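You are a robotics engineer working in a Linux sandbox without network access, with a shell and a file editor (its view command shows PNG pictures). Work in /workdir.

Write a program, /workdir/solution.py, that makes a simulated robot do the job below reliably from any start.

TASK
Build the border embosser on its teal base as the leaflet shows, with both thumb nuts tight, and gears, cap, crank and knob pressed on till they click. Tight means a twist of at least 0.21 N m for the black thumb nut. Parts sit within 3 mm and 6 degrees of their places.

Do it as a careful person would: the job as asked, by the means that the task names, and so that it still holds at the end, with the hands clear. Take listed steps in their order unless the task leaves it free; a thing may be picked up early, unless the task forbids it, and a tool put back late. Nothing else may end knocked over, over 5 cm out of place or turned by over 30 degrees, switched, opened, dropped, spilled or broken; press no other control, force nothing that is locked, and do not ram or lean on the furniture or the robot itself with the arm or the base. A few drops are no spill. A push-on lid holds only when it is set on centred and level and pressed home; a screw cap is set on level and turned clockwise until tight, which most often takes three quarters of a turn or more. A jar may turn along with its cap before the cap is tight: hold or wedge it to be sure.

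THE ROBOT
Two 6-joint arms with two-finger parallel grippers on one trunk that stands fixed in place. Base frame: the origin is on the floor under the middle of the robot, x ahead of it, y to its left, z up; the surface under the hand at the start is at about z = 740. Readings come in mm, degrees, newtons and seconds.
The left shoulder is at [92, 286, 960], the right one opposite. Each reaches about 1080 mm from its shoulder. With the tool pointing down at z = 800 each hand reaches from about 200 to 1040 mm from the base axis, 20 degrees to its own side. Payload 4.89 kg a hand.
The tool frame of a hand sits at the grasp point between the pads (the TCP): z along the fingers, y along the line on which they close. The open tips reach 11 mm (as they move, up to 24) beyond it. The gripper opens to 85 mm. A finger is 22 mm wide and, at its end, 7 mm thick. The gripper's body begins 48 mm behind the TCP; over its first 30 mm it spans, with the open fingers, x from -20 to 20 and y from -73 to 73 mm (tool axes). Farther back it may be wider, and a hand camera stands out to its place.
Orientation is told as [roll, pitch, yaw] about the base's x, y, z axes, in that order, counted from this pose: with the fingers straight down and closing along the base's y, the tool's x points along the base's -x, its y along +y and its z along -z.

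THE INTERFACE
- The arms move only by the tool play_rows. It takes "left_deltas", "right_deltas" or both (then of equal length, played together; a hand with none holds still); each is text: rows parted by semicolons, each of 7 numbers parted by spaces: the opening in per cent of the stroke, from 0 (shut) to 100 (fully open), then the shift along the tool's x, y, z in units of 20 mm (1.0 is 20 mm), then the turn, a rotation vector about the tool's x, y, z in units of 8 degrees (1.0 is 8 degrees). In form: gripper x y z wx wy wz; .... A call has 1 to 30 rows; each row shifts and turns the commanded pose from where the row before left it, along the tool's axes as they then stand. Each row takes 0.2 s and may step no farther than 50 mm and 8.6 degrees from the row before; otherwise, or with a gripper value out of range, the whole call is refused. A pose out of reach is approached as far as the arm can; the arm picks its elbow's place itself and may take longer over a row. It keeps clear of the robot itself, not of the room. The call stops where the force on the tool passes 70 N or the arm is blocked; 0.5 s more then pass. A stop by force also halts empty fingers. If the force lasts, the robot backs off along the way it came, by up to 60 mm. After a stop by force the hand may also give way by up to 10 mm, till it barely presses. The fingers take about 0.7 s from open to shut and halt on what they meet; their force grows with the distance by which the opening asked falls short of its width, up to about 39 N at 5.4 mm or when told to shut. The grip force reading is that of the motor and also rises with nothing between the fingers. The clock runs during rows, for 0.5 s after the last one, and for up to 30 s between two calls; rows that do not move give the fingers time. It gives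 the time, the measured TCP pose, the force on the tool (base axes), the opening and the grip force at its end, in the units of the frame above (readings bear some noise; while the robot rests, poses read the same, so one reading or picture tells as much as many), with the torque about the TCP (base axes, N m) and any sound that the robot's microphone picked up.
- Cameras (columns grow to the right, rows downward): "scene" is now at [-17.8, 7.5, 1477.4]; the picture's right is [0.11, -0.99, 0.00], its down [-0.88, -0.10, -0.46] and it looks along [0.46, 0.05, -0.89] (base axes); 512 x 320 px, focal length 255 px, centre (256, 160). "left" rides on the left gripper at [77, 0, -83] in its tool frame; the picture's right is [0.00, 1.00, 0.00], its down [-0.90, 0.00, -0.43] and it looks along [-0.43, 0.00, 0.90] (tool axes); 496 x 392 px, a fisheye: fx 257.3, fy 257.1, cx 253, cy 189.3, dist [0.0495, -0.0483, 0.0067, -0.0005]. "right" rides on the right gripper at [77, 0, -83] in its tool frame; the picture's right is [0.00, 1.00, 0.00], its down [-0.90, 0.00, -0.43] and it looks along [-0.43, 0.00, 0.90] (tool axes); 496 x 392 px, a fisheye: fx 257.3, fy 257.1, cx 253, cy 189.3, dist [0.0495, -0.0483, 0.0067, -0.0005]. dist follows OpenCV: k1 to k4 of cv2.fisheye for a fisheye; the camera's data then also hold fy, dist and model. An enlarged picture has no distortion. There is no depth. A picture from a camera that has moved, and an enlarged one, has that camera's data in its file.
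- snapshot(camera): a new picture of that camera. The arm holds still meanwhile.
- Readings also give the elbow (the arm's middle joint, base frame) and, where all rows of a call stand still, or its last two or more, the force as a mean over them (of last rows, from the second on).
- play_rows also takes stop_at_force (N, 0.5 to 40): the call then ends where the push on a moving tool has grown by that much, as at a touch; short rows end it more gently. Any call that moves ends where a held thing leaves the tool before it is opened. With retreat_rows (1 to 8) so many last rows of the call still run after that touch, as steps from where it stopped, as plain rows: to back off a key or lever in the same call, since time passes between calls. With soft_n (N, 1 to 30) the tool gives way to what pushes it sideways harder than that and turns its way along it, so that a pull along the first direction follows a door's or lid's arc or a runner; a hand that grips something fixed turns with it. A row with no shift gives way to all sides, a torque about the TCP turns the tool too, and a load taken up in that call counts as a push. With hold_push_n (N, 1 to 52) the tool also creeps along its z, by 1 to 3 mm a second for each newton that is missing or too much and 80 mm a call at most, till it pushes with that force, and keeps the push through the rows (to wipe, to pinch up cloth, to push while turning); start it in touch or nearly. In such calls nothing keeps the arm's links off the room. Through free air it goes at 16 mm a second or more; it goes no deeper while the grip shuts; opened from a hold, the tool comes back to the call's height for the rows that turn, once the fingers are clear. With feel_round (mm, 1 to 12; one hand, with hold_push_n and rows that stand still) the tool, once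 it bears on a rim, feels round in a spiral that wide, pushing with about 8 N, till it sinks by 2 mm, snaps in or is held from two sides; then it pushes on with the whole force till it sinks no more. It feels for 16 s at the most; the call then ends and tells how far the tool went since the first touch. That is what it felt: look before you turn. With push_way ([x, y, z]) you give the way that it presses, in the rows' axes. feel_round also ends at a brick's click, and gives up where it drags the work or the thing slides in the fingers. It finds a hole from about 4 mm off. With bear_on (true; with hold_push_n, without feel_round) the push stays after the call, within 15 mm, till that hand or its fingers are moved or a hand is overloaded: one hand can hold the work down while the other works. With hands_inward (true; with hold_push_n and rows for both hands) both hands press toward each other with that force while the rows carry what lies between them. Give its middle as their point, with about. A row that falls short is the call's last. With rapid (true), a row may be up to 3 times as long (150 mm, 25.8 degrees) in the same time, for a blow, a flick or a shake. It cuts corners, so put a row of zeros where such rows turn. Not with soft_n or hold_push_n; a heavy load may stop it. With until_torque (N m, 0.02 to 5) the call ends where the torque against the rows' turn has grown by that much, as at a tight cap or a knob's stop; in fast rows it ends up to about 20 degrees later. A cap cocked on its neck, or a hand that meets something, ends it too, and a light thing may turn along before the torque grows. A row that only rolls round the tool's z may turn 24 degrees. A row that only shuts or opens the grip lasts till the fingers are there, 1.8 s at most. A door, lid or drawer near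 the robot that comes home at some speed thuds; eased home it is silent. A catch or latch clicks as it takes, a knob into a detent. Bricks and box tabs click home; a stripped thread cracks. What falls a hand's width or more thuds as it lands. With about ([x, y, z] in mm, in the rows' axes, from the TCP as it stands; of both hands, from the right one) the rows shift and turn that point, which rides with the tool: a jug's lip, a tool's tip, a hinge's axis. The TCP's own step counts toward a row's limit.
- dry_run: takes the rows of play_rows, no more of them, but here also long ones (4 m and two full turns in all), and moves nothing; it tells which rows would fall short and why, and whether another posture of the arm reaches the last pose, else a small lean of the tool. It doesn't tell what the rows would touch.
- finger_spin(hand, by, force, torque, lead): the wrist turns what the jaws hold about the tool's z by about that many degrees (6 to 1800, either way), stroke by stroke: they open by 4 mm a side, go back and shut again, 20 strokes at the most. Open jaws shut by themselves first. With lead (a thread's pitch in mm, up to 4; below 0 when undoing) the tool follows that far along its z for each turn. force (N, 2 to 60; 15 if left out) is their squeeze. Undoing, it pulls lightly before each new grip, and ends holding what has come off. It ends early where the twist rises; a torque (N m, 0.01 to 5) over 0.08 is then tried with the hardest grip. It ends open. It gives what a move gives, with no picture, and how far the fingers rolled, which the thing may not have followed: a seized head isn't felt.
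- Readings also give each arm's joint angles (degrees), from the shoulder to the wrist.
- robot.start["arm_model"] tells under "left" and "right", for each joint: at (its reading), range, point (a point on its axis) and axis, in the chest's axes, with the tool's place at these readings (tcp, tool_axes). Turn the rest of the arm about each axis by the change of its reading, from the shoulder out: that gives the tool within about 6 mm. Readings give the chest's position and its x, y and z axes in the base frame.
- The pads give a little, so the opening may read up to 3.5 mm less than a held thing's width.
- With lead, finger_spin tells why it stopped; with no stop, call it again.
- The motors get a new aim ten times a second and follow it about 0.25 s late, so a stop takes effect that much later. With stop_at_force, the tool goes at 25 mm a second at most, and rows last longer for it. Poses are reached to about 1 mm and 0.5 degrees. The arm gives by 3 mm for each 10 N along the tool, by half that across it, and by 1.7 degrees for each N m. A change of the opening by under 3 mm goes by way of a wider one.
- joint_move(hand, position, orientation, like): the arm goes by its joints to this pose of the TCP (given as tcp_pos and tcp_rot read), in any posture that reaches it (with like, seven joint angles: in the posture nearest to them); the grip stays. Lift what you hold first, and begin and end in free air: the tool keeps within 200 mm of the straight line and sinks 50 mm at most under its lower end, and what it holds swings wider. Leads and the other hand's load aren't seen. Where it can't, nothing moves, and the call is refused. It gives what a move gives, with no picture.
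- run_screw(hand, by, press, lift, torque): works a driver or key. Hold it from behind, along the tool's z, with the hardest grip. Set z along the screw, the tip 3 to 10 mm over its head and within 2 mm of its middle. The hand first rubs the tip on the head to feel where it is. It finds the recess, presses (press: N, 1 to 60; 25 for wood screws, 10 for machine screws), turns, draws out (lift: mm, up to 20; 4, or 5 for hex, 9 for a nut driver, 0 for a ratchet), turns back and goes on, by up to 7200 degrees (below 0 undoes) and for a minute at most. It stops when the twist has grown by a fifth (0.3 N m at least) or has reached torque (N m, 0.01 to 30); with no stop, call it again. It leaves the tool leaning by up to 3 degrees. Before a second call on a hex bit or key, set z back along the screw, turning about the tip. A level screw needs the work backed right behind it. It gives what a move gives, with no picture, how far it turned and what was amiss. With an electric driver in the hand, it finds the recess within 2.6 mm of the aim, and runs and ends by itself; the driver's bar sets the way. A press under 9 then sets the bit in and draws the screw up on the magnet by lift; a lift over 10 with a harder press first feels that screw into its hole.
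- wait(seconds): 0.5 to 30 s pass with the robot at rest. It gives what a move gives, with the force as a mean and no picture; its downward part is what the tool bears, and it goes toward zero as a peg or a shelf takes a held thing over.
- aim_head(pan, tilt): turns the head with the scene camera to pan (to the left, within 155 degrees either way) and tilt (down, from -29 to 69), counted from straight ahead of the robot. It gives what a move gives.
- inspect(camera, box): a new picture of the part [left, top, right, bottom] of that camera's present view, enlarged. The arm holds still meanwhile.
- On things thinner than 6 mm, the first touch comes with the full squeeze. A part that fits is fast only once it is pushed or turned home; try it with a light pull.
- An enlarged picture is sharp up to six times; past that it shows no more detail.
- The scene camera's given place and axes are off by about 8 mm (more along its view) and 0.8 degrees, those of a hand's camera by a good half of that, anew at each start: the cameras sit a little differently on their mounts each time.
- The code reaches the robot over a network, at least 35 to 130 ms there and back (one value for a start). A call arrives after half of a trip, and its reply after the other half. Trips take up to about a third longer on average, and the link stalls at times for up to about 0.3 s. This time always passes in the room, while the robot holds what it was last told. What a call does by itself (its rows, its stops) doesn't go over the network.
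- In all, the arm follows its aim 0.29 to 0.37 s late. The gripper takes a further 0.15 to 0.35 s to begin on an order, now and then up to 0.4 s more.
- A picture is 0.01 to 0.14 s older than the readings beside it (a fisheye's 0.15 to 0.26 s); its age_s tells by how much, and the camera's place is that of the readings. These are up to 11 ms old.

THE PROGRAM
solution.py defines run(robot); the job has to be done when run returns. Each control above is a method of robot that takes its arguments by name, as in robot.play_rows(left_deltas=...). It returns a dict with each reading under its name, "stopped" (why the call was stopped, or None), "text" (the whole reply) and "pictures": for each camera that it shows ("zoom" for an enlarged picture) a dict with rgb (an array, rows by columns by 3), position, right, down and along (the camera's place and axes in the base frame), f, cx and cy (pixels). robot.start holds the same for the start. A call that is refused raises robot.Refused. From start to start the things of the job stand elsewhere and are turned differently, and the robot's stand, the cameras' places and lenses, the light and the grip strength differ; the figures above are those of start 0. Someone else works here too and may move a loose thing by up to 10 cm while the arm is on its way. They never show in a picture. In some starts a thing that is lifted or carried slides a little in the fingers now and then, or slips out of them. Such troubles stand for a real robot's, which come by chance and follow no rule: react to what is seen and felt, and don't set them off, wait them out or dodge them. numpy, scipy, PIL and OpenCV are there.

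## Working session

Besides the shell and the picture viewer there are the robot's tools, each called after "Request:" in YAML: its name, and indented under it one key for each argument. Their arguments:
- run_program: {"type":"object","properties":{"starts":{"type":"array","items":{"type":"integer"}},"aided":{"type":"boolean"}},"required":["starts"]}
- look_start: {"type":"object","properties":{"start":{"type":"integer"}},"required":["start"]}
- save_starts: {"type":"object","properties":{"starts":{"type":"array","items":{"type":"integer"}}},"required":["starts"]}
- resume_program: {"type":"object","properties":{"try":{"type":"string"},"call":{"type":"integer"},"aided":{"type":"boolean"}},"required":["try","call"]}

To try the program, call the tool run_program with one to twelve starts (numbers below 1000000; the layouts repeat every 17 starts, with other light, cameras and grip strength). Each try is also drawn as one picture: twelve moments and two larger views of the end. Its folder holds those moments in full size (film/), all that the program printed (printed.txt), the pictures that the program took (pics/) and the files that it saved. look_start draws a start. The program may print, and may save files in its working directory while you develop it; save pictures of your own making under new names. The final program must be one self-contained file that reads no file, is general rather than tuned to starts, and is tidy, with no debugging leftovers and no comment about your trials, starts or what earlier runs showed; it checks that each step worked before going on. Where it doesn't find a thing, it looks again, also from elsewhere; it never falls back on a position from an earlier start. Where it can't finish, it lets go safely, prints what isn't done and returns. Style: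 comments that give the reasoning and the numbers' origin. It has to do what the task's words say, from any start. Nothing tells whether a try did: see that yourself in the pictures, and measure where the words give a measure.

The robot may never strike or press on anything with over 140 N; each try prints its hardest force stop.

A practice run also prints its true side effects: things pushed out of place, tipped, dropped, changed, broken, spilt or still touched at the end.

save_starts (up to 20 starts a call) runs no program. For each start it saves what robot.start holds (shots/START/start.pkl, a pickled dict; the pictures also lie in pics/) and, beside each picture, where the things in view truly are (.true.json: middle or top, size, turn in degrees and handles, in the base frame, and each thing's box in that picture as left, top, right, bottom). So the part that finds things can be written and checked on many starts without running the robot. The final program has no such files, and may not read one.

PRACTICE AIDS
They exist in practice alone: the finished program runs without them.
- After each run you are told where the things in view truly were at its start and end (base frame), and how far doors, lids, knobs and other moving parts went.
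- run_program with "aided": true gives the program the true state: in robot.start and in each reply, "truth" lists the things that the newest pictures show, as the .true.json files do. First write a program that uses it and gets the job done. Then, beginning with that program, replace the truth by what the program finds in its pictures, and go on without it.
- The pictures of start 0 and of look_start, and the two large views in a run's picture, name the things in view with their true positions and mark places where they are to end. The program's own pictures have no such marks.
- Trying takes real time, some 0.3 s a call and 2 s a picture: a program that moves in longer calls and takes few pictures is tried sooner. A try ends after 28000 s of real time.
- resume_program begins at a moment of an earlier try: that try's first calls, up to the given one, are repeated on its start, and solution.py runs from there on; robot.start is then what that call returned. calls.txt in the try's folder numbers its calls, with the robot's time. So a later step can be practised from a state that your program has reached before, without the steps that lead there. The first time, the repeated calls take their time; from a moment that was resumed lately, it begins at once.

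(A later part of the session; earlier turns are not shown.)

```bash
cd /workdir && cat src/40_arm.py src/50_moves.py
```

```text
# ---------------------------------------------------------------------------------------------
# The arms
# ---------------------------------------------------------------------------------------------

DOWN = np.diag([-1.0, 1.0, -1.0])  # the tool's axes at roll, pitch and yaw 0
STROKE = 85.0
CAMERA = Pose(turn(-25.56 * Y) @ turn(90 * Z), (77, 0, -83))  # as given, in the tool's frame
PLATE = Shape([box(-135, 145, -550, 550, -215, -178)], step=300)  # bears the arms; from the chest


def tool_axes(yaw, pitch=0.0, roll=0.0):
    return Rotation.from_euler("xyz", [roll, pitch, yaw], degrees=True).as_matrix() @ DOWN


def tool_yaw(tool):
    return Rotation.from_matrix(tool.R @ DOWN).as_euler("xyz", degrees=True)[2]


def tip_depth(width):
    """How far the tips reach beyond the TCP: they swing on 57 mm links, 11 mm when open."""
    return 24.2 - 57.15 + np.sqrt(57.15 ** 2 - (width / 2 - 6) ** 2)


def finger_bodies(tool, width):
    """The fingers, as far as they can block the hand camera's view."""
    tip, solids = tip_depth(width), []
    for side in (1, -1):
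        for x, inner, outer, z0, z1 in ((11.5, -0.2, 7.5, -38, 0.3), (9, 0, 14, -38, -6),
                                        (20, -1, 34, -75, -37)):
            y0, y1 = sorted(side * (width / 2 + y) for y in (inner, outer))
            solids.append(box(-x, x, y0, y1, tip + z0, tip + z1, outline=False))
    return [Body(Shape(solids), tool)]


def hand_balls(width, fine):
    """Balls (x, y, z, radius) in the tool's frame that cover the gripper at this opening."""
    tip, half = tip_depth(width), width / 2
    balls = [(0, 0, z, 39) for z in (-125, -150, -175)]
    balls += [(-42, 0, -94, 22), (-42, 0, -110, 22), (81, 0, -99, 23), (52, 0, -113, 10)]
    balls += [(0, y, z, 24) for y, z in ((0, -70), (20, -85), (-20, -85))]
    elbow = np.array([66 + 0.11 * width, -68 - 0.0025 * width ** 2])
    for side in (1, -1):
        knuckle = np.array([half + 16, tip - 52])
        for share in (0, 0.33, 0.66, 1):
            y, z = knuckle + share * (elbow - (10, 0) - knuckle)
            balls += [(x, side * y, z, 13) for x in (-8, 8)]
        balls += [(x, side * (half + 6), tip - 46, 8) for x in (-9, 9)]
        if not fine:
            balls += [(x, side * (half + 6), tip - z, 9) for x in (-4, 4) for z in (6, 18, 30)]
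            continue
        for y in (1.5, 5.5):
            rim = [(x, 1.5) for x in (-7, -3.5, 0, 3.5, 7)] + [(x, 2.6) for x in (-8.9, 8.9)]
            rim += [(x, z) for x in (-9.5, 9.5) for z in (5, 9, 13, 18, 23, 29, 35)]
            balls += [(x, side * (half + y), tip - z, 1.5) for x, z in rim]
        balls += [(x, side * (half + 3.5), tip - z, 3.5) for x in (-4, 4) for z in (6, 12, 19, 26, 33)]
        balls += [(x, side * (half + 10), tip - z, 3.7) for x in (-4.5, 0, 4.5)
                  for z in (10, 15, 21, 27, 34)]
    return np.array(balls, float)


def clearance(points, radii, bodies, enough=30.0):
    """For each row of balls, the least gap to any of the bodies, counted up to enough."""
    rows, flat = len(points), points.reshape(-1, 3)
    radii = np.broadcast_to(radii, points.shape[:2]).ravel()
    gaps = np.full(len(flat), enough)
    low, high = flat.min(0), flat.max(0)
    for body in bodies:
        corners = body.pose(body.shape.hull)
        lo, hi = corners.min(0) - enough, corners.max(0) + enough
        if (lo > high + radii.max()).any() or (hi < low - radii.max()).any():
            continue
        near = np.flatnonzero((np.maximum(lo - flat, flat - hi).max(1) < radii))
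        if len(near):
            gap = body.shape.distance(body.pose.local(flat[near])) - radii[near]
            gaps[near] = np.minimum(gaps[near], gap)
    return gaps.reshape(rows, -1).min(1)


def stacked(poses):
    return np.array([p.R for p in poses]), np.array([p.t for p in poses])


def placed(poses, points):
    R, t = stacked(poses)
    return np.einsum("nij,mj->nmi", R, points) + t[:, None]


def blend(a, b, step, angle, long_way=False):
    """Poses from a (left out) to b. Roll, pitch and yaw change evenly, so that the tool never
    tilts farther than at either end."""
    start, end = (Rotation.from_matrix(p.R @ DOWN).as_euler("xyz", degrees=True) for p in (a, b))
    change = wrap(end - start)
    if long_way:
        change[2] -= 360 * np.sign(change[2])
    n = max(1, int(np.ceil(max(np.linalg.norm(b.t - a.t) / step, abs(change).sum() / angle))))
    shares = np.arange(1, n + 1)[:, None] / n
    turns = Rotation.from_euler("xyz", start + shares * change, degrees=True).as_matrix() @ DOWN
    return [Pose(R, t) for R, t in zip(turns, a.t + shares * (b.t - a.t))]


class Arm:
    # Links, from the robot's arm model: upper arm, forearm, the wrist's offset to the side,
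    # its second link, and from there to the TCP.
    UPPER, FORE, SIDE, WRIST, TOOL = 425.0, 392.2, 134.0, 100.0, 242.0

    def __init__(self, robot, side):
        self.robot, self.side, self.sign = robot, side, 1 if side == "left" else -1
        self.reply = robot.start
        self.chest = np.array(robot.start["chest position"])
        self.root = self.chest + robot.start["arm_model"][side]["point"][0]
        self.other = None
        self.aim = None  # the commanded place of the TCP, if it is known
        self.opening = STROKE
        self.load = None  # the part in the hand, in the tool's frame
        self.grasp = None  # how it was meant to be held
        self.misses = []  # the tool's poses that it has failed to reach, or to grip in
        self.clicked = False
        self.kit = Pose()  # the kit's frame in this arm's readings
        self.lean = np.eye(3)  # the readings' error in orientation
        self.mount = np.zeros(6)  # the error of the camera's mount: shift and turn
        self.bias = np.zeros(3)  # the TCP as it reads, less where the camera's data put it
        self.gain = np.ones(3)  # takes out the camera's colour cast

    def reading(self, name):
        return np.array(self.reply[f"{self.side}_{name}"], float)

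    @property
    def raw_pose(self):
        roll, pitch, yaw = self.reading("tcp_rot")
        return Pose(tool_axes(yaw, pitch, roll), self.reading("tcp_pos"))

    @property
    def pose(self):
        raw = self.raw_pose
        return self.kit.inverse() @ Pose(self.lean @ raw.R, raw.t)

    @property
    def aimed_at(self):
        """Where the next rows count from. The hand stops at random some 0.5 mm from its aim, so
        the aim is kept track of, and drawn only part of the way to where the hand is."""
        at = self.pose.t
        if self.aim is None or np.linalg.norm(self.aim - at) > 3:
            return at
        return at + 0.7 * (self.aim - at)

    @property
    def home(self):
        """Where it waits while the other arm works: high above its own side. The forearm
        stands 130 mm farther out than the hand, and has to keep off the wall."""
        x, y, z = self.kit.local(self.root + (390, self.sign * 20, 200))
        return Pose(self.kit.R.T @ DOWN, (x, max(y, TABLE[2] + 180), z))

    @property
    def width(self):
        return float(self.reading("width"))

    @property
    def force(self):
        return self.reading("contact_force") @ self.kit.R

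    def posture(self, poses):
        """For each tool pose: whether the arm takes it well within its joints' ranges, the
        wrist's roll, and balls that cover the links."""
        R, t = stacked(poses)
        root, z = self.kit.local(self.root), R[:, :, 2]
        wrist = t - self.TOOL * z - root
        far = np.maximum(np.hypot(wrist[:, 0], wrist[:, 1]), self.SIDE + 1)
        swing = np.arctan2(wrist[:, 1], wrist[:, 0]) + self.sign * np.arcsin(self.SIDE / far)
        out = np.stack([np.cos(swing), np.sin(swing), 0 * swing], 1)
        across = np.cross(Z, out)
        link = np.cross(z, across)
        bend = np.linalg.norm(link, axis=1)
        link = unit(link)
        end = wrist - self.WRIST * link
        r, h = (end * out).sum(1), end[:, 2]
        cosine = (r * r + h * h - self.UPPER ** 2 - self.FORE ** 2) / (2 * self.UPPER * self.FORE)
        fold = np.arccos(np.clip(cosine, -1, 1))
        lift = np.arctan2(r, h) - np.arctan2(self.FORE * np.sin(fold),
                                             self.UPPER + self.FORE * cosine)
        pitch = np.degrees(lift + fold + np.arctan2(link[:, 2], (link * out).sum(1)))
        roll = np.degrees(np.arctan2((R[:, :, 0] * np.cross(z, link)).sum(1),
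                                     -(R[:, :, 0] * link).sum(1)))
        # The ranges of the arm model, less a margin; near bend 0 the wrist would whirl round.
        fine = ((np.degrees(fold) > 15) & (np.degrees(fold) < 157) & (np.degrees(lift) > -85)
                & (pitch > -55) & (pitch < 260) & (abs(roll) < 168) & (bend > 0.4) & (r > 60))
        elbow = self.UPPER * (np.sin(lift)[:, None] * out + np.cos(lift)[:, None] * Z)
        inward = -self.sign * across
        first = end - (self.SIDE - 7) * inward
        balls = [(0 * out, 70), (70 * inward, 65), (elbow + 20 * inward, 60)]
        balls += [(s * elbow + 138 * inward, 60 + 6 * abs(2 * s - 1)) for s in np.linspace(0, 1, 7)]
        balls += [(elbow + 7 * inward + s * (first - elbow - 7 * inward), 48)
                  for s in np.linspace(0, 1, 8)]
        balls += [(first + 60 * inward, 46), (end, 46), (end - 20 * link, 44),
                  (wrist - 50 * link, 44), (wrist, 46), (wrist - 20 * z, 44), (wrist + 40 * z, 41)]
        return (fine, roll, np.stack([b[0] for b in balls], 1) + root,
                np.array([b[1] for b in balls], float))

    def balls(self, poses, width, fine=False):
        """Whether each pose is in reach, the wrist's roll, and balls for the links and hand."""
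        ok, roll, links, radii = self.posture(poses)
        hand = hand_balls(width, fine)
        return (ok, roll, np.concatenate([links, placed(poses, hand[:, :3])], 1),
                np.concatenate([radii, hand[:, 3]]))

    def reachable(self, poses):
        """Whether each pose is in reach, and clear of the robot itself and of the walls. The robot
        keeps its open hand 20 mm off its own body; the balls are true to about 5 mm."""
        ok, roll, points, radii = self.balls(poses, STROKE)
        _, _, others, other_radii = self.other.balls([self.other.home], STROKE)
        pillar = self.kit.local(self.chest + [(-70, 0, z) for z in range(-180, 600, 60)])
        others = np.concatenate([others[0], pillar])
        other_radii = np.concatenate([other_radii, np.full(len(pillar), 75)])
        squares = (points ** 2).sum(2)[..., None] - 2 * points @ others.T + (others ** 2).sum(1)
        ok &= (np.sqrt(np.maximum(squares, 0)) - radii[:, None] - other_radii).min((1, 2)) > 15
        # The first ten balls are the shoulder and the upper arm; the wrist begins at the 20th.
        own = np.linalg.norm(points[:, 20:, None] - points[:, None, :10], axis=3)
        ok &= (own - radii[20:, None] - radii[:10]).min((1, 2)) > 18
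        plate = Body(PLATE, self.kit.inverse() @ Pose(t=self.chest))
        ok &= clearance(points[:, 10:], radii[10:], [plate]) > 25
        # The table stands in a corner, with walls along its right and its far edge.
        walls = np.minimum(points[..., 1] - TABLE[2], TABLE[1] - points[..., 0]) - radii
        return ok & (walls.min(1) > 15), roll

    def call(self, control, **arguments):
        try:
            reply = getattr(self.robot, control)(**arguments)
        except self.robot.Refused as refusal:
            raise Trouble(f"{control} was refused: {refusal}") from None
        self.reply = self.other.reply = reply
        self.aim = None
        heard = [line for line in reply["text"].splitlines() if line.startswith("heard")]
        self.clicked |= any("snap" in line or "click" in line for line in heard)
        if heard: note("    ", heard)
        return reply

    def play(self, path, opening=None, rest=0, **options):
        """Plays the poses as rows, then rest rows that stand still. Gives why it stopped."""
        if opening is not None:
            self.opening = opening
        grip = 100 * np.clip(self.opening / STROKE, 0, 1)
        rows, at = [], Pose(self.pose.R, self.aimed_at)
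        for pose in path:
            step = at.inverse() @ pose
            rows.append([grip, *step.t / 20, *turn_vector(step.R) / 8])
            at = pose
        rows += [[grip, 0, 0, 0, 0, 0, 0]] * rest
        aim = at.t if path else self.aim
        for first in range(0, len(rows), 30):
            text = "; ".join(" ".join(f"{v:.5f}" for v in row) for row in rows[first:first + 30])
            stopped = self.call("play_rows", **{f"{self.side}_deltas": text}, **options)["stopped"]
            if stopped:
                return stopped
        if not options.keys() & {"hold_push_n", "soft_n"}:
            self.aim = aim
        return None

    def line(self, goal, opening=None, rest=0, step=45, **options):
        return self.play(blend(self.pose, goal, step, 8.4), opening, rest, **options)

    def settle(self, goal, within, axes=(1, 1, 1)):
        """Makes up for the error with which the hand has stopped, along these axes."""
        for _ in range(3):
            if np.linalg.norm((self.pose.t - goal.t) * axes) > within:
                self.aim = None
                self.line(goal, rest=1)

    def set_fingers(self, opening):
        self.play([], opening, rest=1)
        self.play([], rest=1)

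    def camera_pose(self, picture, raw):
        """Where the hand camera truly was, in the kit's frame."""
        tool = self.lean @ raw.R
        axes = tool @ turn(self.mount[3:]) @ raw.R.T @ given_axes(picture)
        tcp = picture["position"] - raw.R @ CAMERA.t + self.bias
        return self.kit.inverse() @ Pose(axes, tcp + tool @ (CAMERA.t + self.mount[:3]))

    def aimed(self, target, R, distance, off_axis=(0, 0)):
        """The tool's pose from which the camera sees target at these angles right and down."""
        way = CAMERA.R @ unit([*np.tan(np.radians(off_axis)), 1])
        return Pose(R, target - R @ (CAMERA.t + self.mount[:3] + distance * way))

    def look(self, target, size):
        """An enlarged picture, about size mm wide at the target."""
        lens = self.robot.start["pictures"][self.side]
        x, y, z = (self.pose @ CAMERA.shifted(self.mount[:3])).local(target)
        off = np.arctan2(np.hypot(x, y), z)
        middle = (lens["cx"], lens["cy"]) + lens["f"] * off * unit([x, y])
        limit = np.array(lens["rgb"].shape[1::-1])
        half = np.clip(lens["f"] * np.arctan(size / 2 / np.linalg.norm([x, y, z])), 30, 150)
        middle = np.clip(middle, 40, limit - 40)
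        lo, hi = np.maximum(middle - half, 0), np.minimum(middle + half, limit)
        picture = self.robot.inspect(camera=self.side, box=[*map(float, lo), *map(float, hi)])
        picture, raw = picture["pictures"]["zoom"], self.raw_pose
        view = View(picture, self.camera_pose(picture, raw), self.gain,
                    finger_bodies(self.pose, self.width))
        view.picture, view.raw, view.side, view.width = picture, raw, self.side, self.width
        return view


# ---------------------------------------------------------------------------------------------
# Getting about
# ---------------------------------------------------------------------------------------------

def gaps_along(arm, poses, width, bodies, load=None, fine=False, enough=30.0):
    """The least gap at each pose between the bodies and the arm with its load."""
    _, _, points, radii = arm.balls(poses, width, fine)
    if load:
        # Leave room below the load, in case it slides down in the fingers.
        skin = placed(poses, load.pose(load.shape.skin))
        points = np.concatenate([points, skin, skin - 10 * Z], 1)
        radii = np.concatenate([radii, np.zeros(2 * skin.shape[1])])
    return clearance(points, radii, bodies, enough)


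def routes(arm, goal):
    """Places to go by: none, else over the top, else the open room above the arm's own side."""
    def raised(pose, z):
        return pose.shifted(max(z - pose.t[2], 0) * Z)

    def upright(pose, z):
        return Pose(tool_axes(tool_yaw(pose)), raised(pose, z).t)

    start = arm.pose
    yield []
    for z in (100, 130, 165, 210, 270, 350):
        yield [raised(start, z), raised(goal, z)]
    for x, y, z in ((-70, 90, 270), (-60, 250, 300), (-150, 0, 300), (30, 330, 380)):
        hub = Pose(DOWN, (x, arm.sign * y, z))
        yield [hub]
        yield [raised(start, z), hub, raised(goal, z)]
        yield [raised(start, z - 80), upright(start, z), hub, upright(goal, z), raised(goal, z - 80)]


def random_routes(arm, goal, leg):
    """Grows two trees of clear legs from both ends by random steps, and yields where they might
    be joined."""
    random = np.random.default_rng(len(arm.misses))
    trees = [[arm.pose]], [[goal]]
    for k in range(500):
        aim = Pose(tool_axes(random.uniform(-180, 180), *random.uniform(-25, 25, 2)),
                   random.uniform((-220, -350, 100), (100, 350, 400)))
        way = min(trees[k % 2], key=lambda way: remoteness(way[-1], aim))
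        way = way + blend(way[-1], aim, random.uniform(30, 120), 40)[:1]
        if leg(*way[-2:]) is not None:
            trees[k % 2].append(way)
            rest = min(trees[1 - k % 2], key=lambda other: remoteness(other[-1], way[-1]))
            if leg(way[-1], rest[-1]) is not None:
                yield (rest + way[::-1] if k % 2 else way + rest[::-1])[1:-1]


def remoteness(a, b):
    """A turn by one degree counts as about one millimetre."""
    return np.linalg.norm(a.t - b.t) + 40 * np.linalg.norm(a.R - b.R)


def find_path(arm, goal, width, bodies, thorough=False):
    """A clear way, or None. Near its ends it may be as tight as they are."""
    ends = arm.pose, goal
    gaps = gaps_along(arm, ends, width, bodies, arm.load)

    def leg(a, b):
        if remoteness(a, b) < 1e-3:
            return []
        for long_way in (False, True):
            dense = blend(a, b, 15, 8.4, long_way)
            ok, roll = arm.reachable([a] + dense)
            # A hand that stands somewhere awkward has to get out of there.
            if remoteness(a, ends[0]) < 1e-3:
                ok[:np.argmax(ok)] = ok.any()
            if not ok.all() or abs(np.diff(roll)).max() > 60:
                continue
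            away = np.linalg.norm(stacked(dense)[1][:, None] - stacked(ends)[1], axis=2)
            needed = np.minimum((gaps - 1 + 0.05 * away).min(1), 18)
            if (gaps_along(arm, dense, width, bodies, arm.load) >= needed).all():
                return blend(a, b, 45, 8.4, long_way)
        return None

    for route in itertools.chain(routes(arm, goal), random_routes(arm, goal, leg) if thorough else []):
        stops, path = [ends[0], *route, goal], []
        for poses in map(leg, stops, stops[1:]):
            if poses is None:
                break
            path += poses
        else:
            return path
    return None


def travel(arm, goal, bodies, opening=None, rest=3):
    """Goes there by a clear way. Three rows of rest let the arm stand still for a picture."""
    path = find_path(arm, goal, max(arm.width, opening or 0), bodies, thorough=True)
    stopped = "it has no clear way" if path is None else arm.play(path, opening, rest)
    if stopped or np.linalg.norm(arm.pose.t - goal.t) > 10:
        arm.misses.append(goal)
        raise Trouble(f"the {arm.side} hand did not get there: {stopped or 'it fell short'}")


def park(arm, bodies):
    if np.linalg.norm(arm.pose.t - arm.home.t) > 20:
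        travel(arm, arm.home, bodies, rest=0)


def head_view(robot, picture, frame=None):
    pose = Pose(given_axes(picture), picture["position"])
    return View(picture, frame.inverse() @ pose if frame else pose)


def locate_kit(robot, arms):
    """Finds the kit roughly with the head camera; looks round if it is not in sight."""
    picture = robot.start["pictures"]["scene"]
    for pan, tilt in ((0, 55), (25, 50), (-25, 50), (0, 40), (None, None)):
        # The table's top is at about z = 740, and the arms reach from 200 to 1040 mm ahead.
        kit, match = find_base(head_view(robot, picture), np.array([600, 0, 740 + BASE_TOP]),
                               560, 5, range(-180, 180, 4))
        if match > 0.45:
            for arm in arms:
                arm.kit = kit
            return
        if pan is None:
            raise Trouble("the teal base is not in sight")
        arms[0].call("aim_head", pan=pan, tilt=tilt)
        picture = robot.snapshot(camera="scene")["pictures"]["scene"]


# Before the parts are found, keep above the tallest one, a roller that stands on the board.
UNKNOWN_PARTS = Body(Shape([box(*TABLE, 0, 124)], step=100))


def match_marks(view):
    """Moves the view's camera till the base's marks fit. Gives their edges, if most are found."""
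    points, tangents = BASE_MARKS
    hidden = view.blockers[0].hides(view.eye, points)
    shifts = square_of_shifts(50, 2)
    shift = shifts[edge_support(view, points[~hidden], tangents[~hidden], shifts, 4.0).sum(1).argmax()]
    view.pose = view.pose.shifted(view.pose.R[:, :2] @ -shift * view.pixel_size(BASE_TOP * Z))
    for reach in (10, 7, 5, 3, 2):
        found, normals, contrast = view.find_edges(points, tangents, reach)
        contrast[hidden] = 0
        step = pose_step([(view, reach, points, found, normals, contrast)], BASE_TOP * Z,
                         springs([20] * 3, [5] * 3))
        view.pose = step.inverse() @ view.pose
    miss = abs(((view.project(points) - found) * normals).sum(1))
    use = (miss < 1) & (contrast > 4)
    return (points[use], found[use], normals[use]) if use.mean() > 0.6 else None


def solve_calibration(arm, shots):
    """Sets the arm's kit frame and errors to what fits all shots. Gives the typical miss (px)."""
    arm.bias = np.mean([v.raw.t + v.raw.R @ CAMERA.t - v.picture["position"] for v, _ in shots], 0)
    # The unknowns and their spreads: the kit's place and yaw, the readings' lean, the mount.
    prior = np.r_[arm.kit.t, arm.kit.yaw, np.zeros(9)]
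    spread = np.array([20, 20, 10, 3, 0.15, 0.15, 0.15, 5, 5, 6, 0.5, 0.5, 0.5])

    def errors(x):
        arm.kit, arm.lean, arm.mount = Pose(turn(x[3] * Z), x[:3]), turn(x[4:7]), x[7:]
        rows = [(x - prior) / spread]
        for view, (points, found, normals) in shots:
            view.pose = arm.camera_pose(view.picture, view.raw)
            # The points of one view share its pose's noise, so each counts for little.
            rows.append(0.5 * ((view.project(points) - found) * normals).sum(1))
        return np.concatenate(rows)

    fit = least_squares(errors, prior, loss="soft_l1", f_scale=0.5, x_scale=spread)
    return np.median(abs(errors(fit.x)[len(prior):])) / 0.5


def colour_gain(views):
    """The factors that give the board round the base the colour WOOD."""
    wood = []
    for view in views:
        spots = view.on_level(view.grid(4), BOARD_TOP)
        wood.append(view.rgb[::4, ::4][within(spots, BOARD, 8) & ~within(spots, (-170, 75, -115, 115))])
    return WOOD / np.median(np.concatenate(wood), 0)


def calibrate(arm):
    """Finds the kit's frame and the errors of the arm's camera from views of the base's top.
    The views differ in turn, tilt, distance and place in the picture, for each of these tells
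    one pair of errors apart. Where one is out of reach, the tool leans farther forward."""
    bodies = FIXTURES + [UNKNOWN_PARTS]
    middle, inward, shots = np.array([-6, 0, BASE_TOP]), -arm.sign, []
    for yaw, pitch, distance, off_axis in (
            (0, 15, 380, (0, -10)), (0, 0, 400, (30 * inward, -10)), (0, -25, 285, (0, -8)),
            (0, 0, 400, (-30 * inward, -10)), (85 * inward, 0, 245, (0, -10)),
            (150 * inward, 10, 300, (0, -8)), (-80 * inward, 0, 300, (0, -15))):
        for forward, share in ((0, 1), (10, 0.9), (20, 0.9), (30, 0.9), (40, 0.9)):
            goal = arm.aimed(middle, turn(-forward * Y) @ tool_axes(yaw, pitch),
                             max(share * distance, 245), off_axis)
            if find_path(arm, goal, STROKE, bodies) is not None:
                break
        else:
            continue
        travel(arm, goal, bodies, opening=STROKE)
        view = arm.look(middle, 215 if shots else 330)
        if not shots:
            shift, match = find_base(view, middle, 200, 2, range(-6, 7, 2))
            if match < 0.4:
                continue
            view.pose = shift.inverse() @ view.pose
        edges = match_marks(view)
        if edges:
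            shots.append((view, edges))
            miss = solve_calibration(arm, shots)
    # A good calibration fits to 0.2 px.
    turns = [wrap(view.raw.yaw - shots[0][0].raw.yaw) for view, _ in shots]
    if len(shots) < 4 or miss > 0.5 or np.ptp(turns) < 70:
        raise Trouble(f"the {arm.side} camera could not be calibrated on the base")
    arm.gain = colour_gain([view for view, _ in shots])
    note("calibrated", arm.side, len(shots), miss, arm.kit.t, turn_vector(arm.lean), arm.mount)


def go_and_look(arm, target, size, distance, yaw, bodies, asides):
    """A picture of the target with the hand turned to about this yaw, from one of these angles
    aside (0 is from straight above). Gives None if the arm has no such view."""
    for forward, by, farther, aside in itertools.product(
            (0, 20, -20), (0, 60, -60, 120, -120), (1, 1.3), asides):
        R = turn(forward * Y) @ tool_axes(yaw + by, 10)
        goal = arm.aimed(target, R, distance * farther, (aside, 0 if aside else -15))
        eye, top = goal(CAMERA.t), (target + 8 * Z)[None]
        if (arm.reachable([goal])[0][0] and gaps_along(arm, [goal], STROKE, bodies)[0] > 15
                and not any(b.hides(eye, top)[0] and b.shape.distance(b.pose.local(top))[0] > 10
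                            for b in bodies)
                and find_path(arm, goal, STROKE, bodies) is not None):
            travel(arm, goal, bodies, opening=STROKE)
            return arm.look(target, size)
    return None


def view_pair(arm, target, size, distance, yaw, bodies):
    """Pictures from above and from aside, which together tell heights and tilts."""
    views = [go_and_look(arm, target, size, distance, yaw, bodies, asides)
             for asides in ((0,), (28 * arm.sign, -28 * arm.sign))]
    return [view for view in views if view]
```

```bash
cd /workdir && cat src/60_grasps.py src/65_seats.py; cat dev/hook.py dev/r1.py dev/show.sh dev/sum.sh dev/k.py dev/sim.py dev/ed.py
```

```text
# ---------------------------------------------------------------------------------------------
# Choosing grasps
# ---------------------------------------------------------------------------------------------

class Grasp:
    """The tool's pose in a part's frame, and how poorly it holds there."""

    def __init__(self, tool, grip):
        self.tool, self.grip, self.width = tool, grip, grip[1]
        self.slant = round(angle_between(tool.axis, -Z))
        self.cost = 0.0

    def contact(self, face):
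        """The points of the grip's face that lie under the pads (22 by 37 mm)."""
        x, _, z = self.tool.local(face).T
        z -= tip_depth(self.width)
        return face[(abs(x) < 10) & (z < -0.4) & (z > -36)]


def spread(lo, hi, step):
    return np.linspace(lo, hi, 1 + int(np.ceil((hi - lo) / step)))


def face_of(grip, steps=(2, 2, 1)):
    return np.array(list(itertools.product(*map(spread, grip[2], grip[3], steps))))


def extent(points):
    return np.linalg.norm(np.ptp(points, axis=0)) if len(points) else 0.0


@cache
def grasps(kind):
    """The ways to hold a part. The longer the line on which it meets the pads, the less it can
    swivel between them."""
    found = {}
    for grip in kind.grips:
        closing, width, lo, hi = grip
        face, spots = face_of(grip), face_of(grip, (14, 14, np.clip((hi[2] - lo[2]) / 7, 1.5, 9)))
        if closing is not None:
            ways = [closing, -closing]
        else:
            ways = [turn(a * Z) @ Y for a in (range(0, 360, 30) if kind.period else [0])]
        hand, down = hand_balls(width + 1.4, True), -X if closing is Z else -Z
        for way, angle in itertools.product(ways, range(-165, 181, 15)):
            if closing is Z and not kind.period and angle:
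                continue
            R = turn(angle * way) @ np.column_stack([np.cross(way, down), way, down])
            choices = ((0.5, 2, 4, 7), (0, -4, 4)) if angle % 180 else ((1.5, 2.5, 3.5), (0,))
            for spot, depth, off in itertools.product(spots, *choices):
                grasp = Grasp(Pose(R, spot + R @ (off, 0, depth - tip_depth(width))), grip)
                under = grasp.contact(face)
                if extent(under) < 2.9:
                    continue
                lever = np.linalg.norm((under.mean(0) - kind.balance)[:2])
                grasp.cost = 6 / min(extent(under), 30) + 0.03 * lever + 0.03 * abs(off)
                key = (width, angle, *way, *np.round(grasp.tool.t / (0.1 * kind.shape.reach + 0.5 if angle % 180 else 1)))
                if ((key not in found or grasp.cost < found[key].cost) and
                        (kind.shape.distance(grasp.tool(hand[:, :3])) - hand[:, 3]).min() > 0.25):
                    found[key] = grasp
    return list(found.values())


def alike(kind, pose):
    """The poses in which the part fills the same room."""
    R = pose.R
    if not kind.period and 3 < pose.tilt < 177:
        level = unit(np.cross(Z, pose.axis))
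        R = np.column_stack([np.cross(level, pose.axis), level, pose.axis])
    poses = [Pose(R @ turn(a * Z), pose.t) for a in range(0, 360, kind.period or 15)]
    if kind.reversible:
        poses += [p @ Pose(turn(180 * Y), kind.shape.height * Z) for p in poses]
    return poses


def backed(tool, by):
    return tool.shifted(-by * tool.axis)


LEVELS = FIXTURES[:3]
HOVER = 70.0  # from this far back the hand camera has the grasp in the middle of its picture
RELEASE_PLAY = 3.0


def gap_costs(gaps, least, weight):
    return np.where(gaps < least, np.inf, weight / np.maximum(gaps, least))


def first_costs(options, poses, play, bodies):
    """For each grasp and pose of the part, what the tool's tilt and the room at its tips cost."""
    R, t = stacked([grasp.tool for grasp in options])
    turns, places = stacked(poses)
    up = np.einsum("pi,gij->gpj", turns[:, 2], R)
    # The tool should point down, and its two fingers should reach equally far down.
    costs = (np.degrees(np.arccos(np.clip(-up[..., 2], -1, 1))) / 40) ** 2 + 4 * abs(up[..., 1])
    costs[costs > 3.5] = np.inf
    g, p = np.nonzero(np.isfinite(costs))
    if len(g):
        widths = np.array([grasp.width for grasp in options])
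        tips = np.stack([np.stack([x + 0 * widths, side * (widths / 2 + play + 3.5), tip_depth(widths) - 4], 1)
                         for x in (-7, 7) for side in (1, -1)], 1)
        tips = np.einsum("gij,gkj->gki", R, tips) + t[:, None]
        tips = np.einsum("nij,nkj->nki", turns[p], tips[g]) + places[p, None]
        costs[g, p] += gap_costs(clearance(tips, 3.5, bodies, 12), 0.7, 1.0)
    return costs


def hand_costs(arm, tools, costs, width, play, bodies, rise):
    """Adds what it costs to have the whole hand at these poses, where it comes or goes along its
    fingers, open by play on each side, and plumb by rise while shut. Infinite if it cannot."""
    costs = costs.copy()
    open_way = [lambda t, by=by: backed(t, by) for by in (0, 8, 20, 40, HOVER)]
    shut_way = [lambda t, by=by: t.shifted(by * Z) for by in spread(0, rise, 20)]
    live = np.flatnonzero(np.isfinite(costs))
    if not len(live):
        return costs
    ok, roll = arm.reachable([move(tools[k]) for k in live
                              for move in (open_way[0], open_way[-1], shut_way[-1])])
    # Far over on the other arm's side there is little room to move.
    over = np.maximum([-arm.sign * tools[k].t[1] - 100 for k in live], 0)
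    costs[live] += np.where(ok.reshape(-1, 3).all(1), 0.4 * (roll[::3] / 120) ** 2 + over / 300, np.inf)
    # What has failed here before is tried last. Matrices that differ by 0.6 are 25 degrees apart.
    for miss in arm.misses:
        costs[live] += [2 * (np.linalg.norm(tools[k].t - miss.t) < HOVER + 10
                             and np.linalg.norm(tools[k].R - miss.R) < 0.6) for k in live]
    for group, least, weight in ((LEVELS, 0.5, 0.2), ([b for b in bodies if b not in LEVELS], 0.8, 2.5)):
        live = np.flatnonzero(np.isfinite(costs))
        if len(live):
            gaps = np.min([gaps_along(arm, [move(tools[k]) for k in live for move in way], opening,
                                      group, fine=True, enough=12).reshape(len(live), -1).min(1)
                           for way, opening in ((open_way, width + 2 * play), (shut_way, width))], 0)
            costs[live] += gap_costs(gaps, least, weight)
    return costs


class Plan:
    """An arm takes the part, in one of its alike poses, with the fingers open by play a side."""

    def __init__(self, arm, part, grasp, start, play, cost):
        self.arm, self.part, self.grasp = arm, part, grasp
        self.start, self.play, self.cost = start, play, cost
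        self.direct = False


def best_end(arm, grasp, ends, bodies, rise, costs=None):
    """Of the ends, the one where a part so held is best let go, and what that costs."""
    if costs is None:
        costs = first_costs([grasp], ends, RELEASE_PLAY, bodies)[0]
    costs = hand_costs(arm, [end @ grasp.tool for end in ends], costs, grasp.width, RELEASE_PLAY,
                       bodies, rise)
    return ends[costs.argmin()], costs.min()


def plan_move(arm, part, options, ends, bodies, rise=20):
    """The cheapest plan to bring the part to one of the ends with one of the grasps, or None."""
    starts, best = alike(part.kind, part.pose), None
    giving = first_costs(options, ends, RELEASE_PLAY, bodies)
    # The wider the fingers open round the part, the less a wrong guess of its place matters.
    for play, narrow in ((5, 0), (2.5, 0.7)):
        taking = first_costs(options, starts, play, bodies) + narrow
        least = taking.min(1) + giving.min(1) + [grasp.cost for grasp in options]
        tried, since = Counter(), 0
        for k in np.argsort(least):
            grasp, limit = options[k], best.cost if best else np.inf
            # The first costs leave out at least 0.45 for the gaps round the hand.
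            if least[k] + 0.45 >= limit or since > 8:
                break
            # Grasps that differ only in depth mostly fail alike.
            family = (grasp.width, grasp.tool.R.tobytes())
            tried[family] += 1
            if tried[family] > 4:
                continue
            since += best is not None
            take = hand_costs(arm, [p @ grasp.tool for p in starts], taking[k], grasp.width, play, bodies, 20)
            if np.isfinite(take.min()):
                cost = grasp.cost + take.min() + best_end(arm, grasp, ends, bodies, rise, giving[k])[1]
                if cost < limit:
                    best = Plan(arm, part, grasp, starts[take.argmin()], play, cost)
    return best


def free_spots(arm, near, bodies, count=3):
    """Roomy places on the arm's half of the board, or on the table, not far from near."""
    spots = np.array([(x, arm.sign * y, 0.0) for x in range(-150, 51, 20) for y in range(60, 421, 20)])
    spots[:, 2] = ground(spots)
    spots = spots[(within(spots, BOARD, 30) | ~within(spots, BOARD, -45)) & ~within(spots, BASE, -45)]
    room = clearance((spots + 8 * Z)[:, None], 0, [b for b in bodies if b not in LEVELS], 70)
    worth = np.where(room > 25, room - 0.05 * np.linalg.norm(spots - near, axis=1), -np.inf)
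    chosen = []
    while len(chosen) < count and np.isfinite(worth.max()):
        chosen.append(spots[worth.argmax()])
        worth[np.linalg.norm(spots - chosen[-1], axis=1) < 70] = -np.inf
    return chosen


def rest_poses(kind, rest, spots):
    """The ways to lay a part on one of the spots in this rest. If the fingertips land first, it
    drops the last 2 mm."""
    spins = (0, 180) if kind.period != 360 and abs(rest[2, 2]) < 0.99 else (0,)
    return [resting(kind, turn(yaw * Z) @ rest @ turn(spin * Z), spot, spot[2] + 2).pose
            for spot in spots for yaw in range(0, 360, 30) for spin in spins]


def best_rest(arm, kind, grasp, spots, bodies):
    """Where a part so held is best laid down, or None. One that is left lying will next be
    taken with the hand leaning toward its top, so there has to be room for that."""
    for rest in kind.rests:
        ends = rest_poses(kind, rest, spots)
        costs = first_costs([grasp], ends, RELEASE_PLAY, bodies)[0]
        if 25 < ends[0].tilt < 170:
            later = [backed(Pose(turn(heading(end.axis) * Z) @ tool_axes(0, 50), end(kind.shape.centre)), by)
                     for end in ends for by in (25, 90)]
            gaps = gaps_along(arm, later, STROKE, [b for b in bodies if b not in LEVELS])
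            costs += 5 * (1 - arm.reachable(later)[0] * gaps.clip(0) / 30).reshape(-1, 2).max(1)
        end, cost = best_end(arm, grasp, ends, bodies, 20, costs)
        if np.isfinite(cost):
            return end
    return None


# ---------------------------------------------------------------------------------------------
# The leaflet
# ---------------------------------------------------------------------------------------------

class Seat:
    """Where a part belongs.

    gates: the heights above that place at which it has to find a hole or a rod, each with the
        kind of part that the rod belongs to if that can stand askew.
    width: of the grip by which it is put there, if that matters.
    slant: the most that the hand may lean then.
    top: for a part that clicks: how wide the fingers are and how high above the part's underside
        they bear, if they have to press it from above.
    """

    def __init__(self, name, kind, place, gates, yaw=0, width=None, slant=0, top=None):
        self.name, self.kind, self.pose = name, kind, Pose(turn(yaw * Z), place)
        self.gates = [gate if isinstance(gate, tuple) else (gate, None) for gate in gates]
        self.entry = self.gates[0][0]
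        self.width, self.slant, self.top = width, slant, top

    def ends(self, drop=1.5):
        """A little high: a part drops the last bit by itself if the fingertips land first."""
        return [pose.shifted(drop * Z) for pose in alike(self.kind, self.pose) if pose.tilt < 90]

    @property
    def grasps(self):
        return [g for g in grasps(self.kind) if g.slant <= self.slant and self.width in (None, g.width)]


# The heights follow from the parts' sizes. Holes and slots in the base are 9 deep; a spacer adds
# 52, the bridge 10, a bush's flange 6, a gear 16 and the crank's hub 25.
BRASS_TOP, BLACK_TOP = 19 + BRASS_ROLLER.shape.height, 19 + BLACK_ROLLER.shape.height
LEFT, RIGHT = SHAFT_Y, -SHAFT_Y
SEATS = [
    Seat("left bush in the base", BUSH, (0, LEFT, 18), [9]),
    Seat("right bush in the base", BUSH, (0, RIGHT, 18), [9]),
    Seat("far guide", GUIDE, (SLOT_X, 0, 18), [9], yaw=90),
    Seat("near guide", GUIDE, (-SLOT_X, 0, 18), [9], yaw=90),
    Seat("brass roller", BRASS_ROLLER, (0, LEFT, 19), [14], slant=60),
    Seat("black roller", BLACK_ROLLER, (0, RIGHT, 19), [14], slant=60),
    Seat("left spacer", SPACER, (0, POST_Y, 27), [POST_TOP - 27]),
    Seat("right spacer", SPACER, (0, -POST_Y, 27), [POST_TOP - 27]),
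    Seat("bridge", BRIDGE, (0, 0, 79),
         [(BRASS_TOP - 79, BRASS_ROLLER), (BLACK_TOP - 79, BLACK_ROLLER), POST_TOP - 79]),
    Seat("left bush in the bridge", BUSH, (0, LEFT, 80), [(BRASS_TOP - 80, BRASS_ROLLER), 9]),
    Seat("right bush in the bridge", BUSH, (0, RIGHT, 80), [(BLACK_TOP - 80, BLACK_ROLLER), 9]),
    Seat("left thumb nut", NUT, (0, POST_Y, 89), [POST_TOP - 89]),
    Seat("right thumb nut", NUT, (0, -POST_Y, 89), [POST_TOP - 89]),
    Seat("orange gear", ORANGE_GEAR, (0, LEFT, 95.5), [BRASS_TOP - 95.5], width=17.6, top=(21, 10)),
    Seat("yellow gear", YELLOW_GEAR, (0, RIGHT, 95.5), [BLACK_TOP - 95.5], width=17.6, top=(21, 10)),
    Seat("cap", CAP, (0, RIGHT, 112.5), [BLACK_TOP - 112.5], top=(0, 12)),
    Seat("crank", CRANK, (0, LEFT, 111), [BRASS_TOP - 111], yaw=-90, width=17.7, top=(0, 25)),
    Seat("knob", KNOB, (0, LEFT - PIN_X, 136), [(16, CRANK)], top=(0, 34.6))]


import pickle, time
np.set_printoptions(suppress=True, precision=2, linewidth=220)
T0 = time.time()
def note(*a):
    print('%5.0f' % (time.time() - T0), 'k%d' % KEPT[0], *[np.round(x, 2) if isinstance(x, (float, np.floating)) else x for x in a], flush=True)
def pack(v):
    return dict(rgb=cv2.imencode('.png', v.rgb)[1], pic={k: x for k, x in v.picture.items() if k != 'rgb'}, R=v.pose.R, t=v.pose.t, gain=v.gain, side=v.side,
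                raw=(v.raw.R, v.raw.t), tool=(v.blockers[0].pose.R, v.blockers[0].pose.t), width=getattr(v, 'width', 85.0))
def unpack(d):
    pic = dict(d['pic'], rgb=cv2.imdecode(d['rgb'], 1))
    v = View(pic, Pose(d['R'], d['t']), d.get('gain', 1.0), finger_bodies(Pose(*d['tool']), d['width'])); v.picture = pic; v.side = d['side']; v.raw = Pose(*d['raw']); v.width = d['width']
    return v
KEPT = [0]
def PL(L): return [(KINDS.index(p.kind), p.pose.R, p.pose.t, p.sharp, p.coloured, p.score) for p in L]
def LP(L):
    out = []
    for i, R, t, *r in L:
        out.append(Part(KINDS[i], Pose(R, t)))
        if r: out[-1].sharp, out[-1].coloured, out[-1].score = r
    return out
def keep(tag, views, part=None, b=None, leading=(), doubted=None):
    KEPT[0] += 1
    pickle.dump((tag, [pack(v) for v in views], part and PL([part])[0], b and dict(loose=PL(b.loose), built=PL(b.built.values()), leading=[views.index(v) for v in leading], doubted=doubted and PL([doubted]))), open(f'k{KEPT[0]:03d}_{tag}.pkl', 'wb'))
class Counted:
    def __init__(s, robot, n=0): s.r, s.n, s.start, s.Refused = robot, n, robot.start, robot.Refused
    def __getattr__(s, k):
        f = getattr(s.r, k)
        def g(**a):
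            s.n += 1; return f(**a)
        return g
def save_state(b, k):
    pickle.dump(dict(k=k, n=b.robot.n, start={x: b.robot.start[x] for x in ('arm_model', 'chest position')}, loose=PL(b.loose), built=PL(b.built.values()),
        arms=[(a.kit.R, a.kit.t, a.lean, a.mount, a.bias, a.gain, a.opening) for a in b.arms]), open(f'state{k}.pkl', 'wb'))
    note('=== step', k, SEATS[k].name if k < len(SEATS) else 'end', 'after call', b.robot.n)
def load_state(robot, path):
    S = pickle.load(open(path, 'rb')); r = Counted(robot, S['n']); r.start = dict(robot.start, **S['start']); b = Job(r)
    b.loose, b.built = LP(S['loose']), dict(zip(SEATS, LP(S['built'])))
    for a, s in zip(b.arms, S["arms"]): R, t, a.lean, a.mount, a.bias, a.gain, a.opening = s; a.kit = Pose(R, t)
    return b, S['k']
def extra(reply):
    return ' | '.join(l for l in reply['text'].split('\n') if not l.startswith(('left_', 'right_', 'clock', 'chest', 'head pan')))

import traceback
_run = run
def run(robot):
    try:
        _run(Counted(robot))
    except Exception:
        print(traceback.format_exc())
    print(' ' * 2500)
#!/bin/bash
# show.sh run [from-pattern]
sed -n "/${2:-.}/,\$p" /workdir/runs/$1/printed.txt | sed -E 's/  +/ /g; s/\[ /[/g; s/ \]/]/g; s/stopped in row ([0-9]+) \([a-z]+ hand\): /STOP\1 /; s/the force on the tool changed by as much as was asked/force/; s/; the commanded pose now lies on the row.s line, as far along as the tool got//; s/; the commanded pose is now the measured one/ (rebased)/; s/(left|right) joints allow a turn about the tool.s z of: \[[^]]*\]//' | cut -c1-${3:-230} | grep -v '^ *$'
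#!/bin/bash
# sum.sh NNN : the notable lines of every start of a run
F='^ *[0-9]* k[0-9]* \(down\|gate\|hover\|gripped\|===\|plan\|examined\|in hand \[\|seated\|in seat\|pressed [0-9]\|calib\|spun\|sighted\|set down\|felt\|aside\|\[.heard: snap\|survey\|look round\|wiggled\)'
for d in /workdir/runs/$1_*; do b=$(basename $d); echo "#### $b"; /workdir/dev/show.sh $b . ${2:-170} | grep -v "$F" | head -${3:-30}; done
"""k.py run idx... : kept views with overlay"""
from geo import *
def kept(run,i):
    f=glob.glob(f'/workdir/runs/{run}/k{int(i):03d}_*.pkl')[0]; tag,vs,p,*r=pickle.load(open(f,'rb')); kept.extra=r and r[0]
    return tag,[unpack(v) for v in vs],p and LP([p])[0]
if __name__=='__main__':
    ims=[]
    for a in sys.argv[1:]:
        if '_' in a: run=a; continue
        tag,vs,p=kept(run,a)
        for v in vs:
            im=draw(v,[p] if p else LP(kept.extra['loose']) if kept.extra else [],1); im=cv2.resize(im,(400,400),interpolation=cv2.INTER_AREA) if im.shape[0]==im.shape[1] else cv2.resize(cv2.copyMakeBorder(im,0,max(im.shape)-im.shape[0],0,max(im.shape)-im.shape[1],0),(400,400)); cv2.putText(im,f'{a} {tag}',(3,12),0,.45,(255,0,0)); ims.append(im)
    mont(ims,'/workdir/tmp/s.png',4,1)
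"""offline helpers: a job from a saved state, with arms placed by hand"""
from k import *
class Fake:
    Refused=KeyError
def job_at(run,k):
    n=int(run.split('start')[1]); r=Fake(); r.start=pickle.load(open(f'/workdir/shots/{n%17}/start.pkl','rb'))
    b,_=load_state(r,f'/workdir/runs/{run}/state{k}.pkl')
    for a in b.arms: put(a,a.home)
    return b
def put(arm,pose,width=85):
    raw=arm.kit@pose; R=arm.lean.T@raw.R
    arm.reply=dict(arm.reply); arm.reply[arm.side+'_tcp_pos']=raw.t; arm.reply[arm.side+'_tcp_rot']=Rotation.from_matrix(R@DOWN).as_euler('xyz',degrees=True); arm.reply[arm.side+'_width']=width
def edit(p,*pairs):
    p='/workdir/src/'+p; s=open(p).read()
    for a,b in pairs:
        if isinstance(a,tuple): i=s.index(a[0]); a=s[i:s.index(a[1],i)] if a[1] else s[i:]
        assert s.count(a)==1,(p,a,s.count(a)); s=s.replace(a,b)
    open(p,'w').write(s)
```

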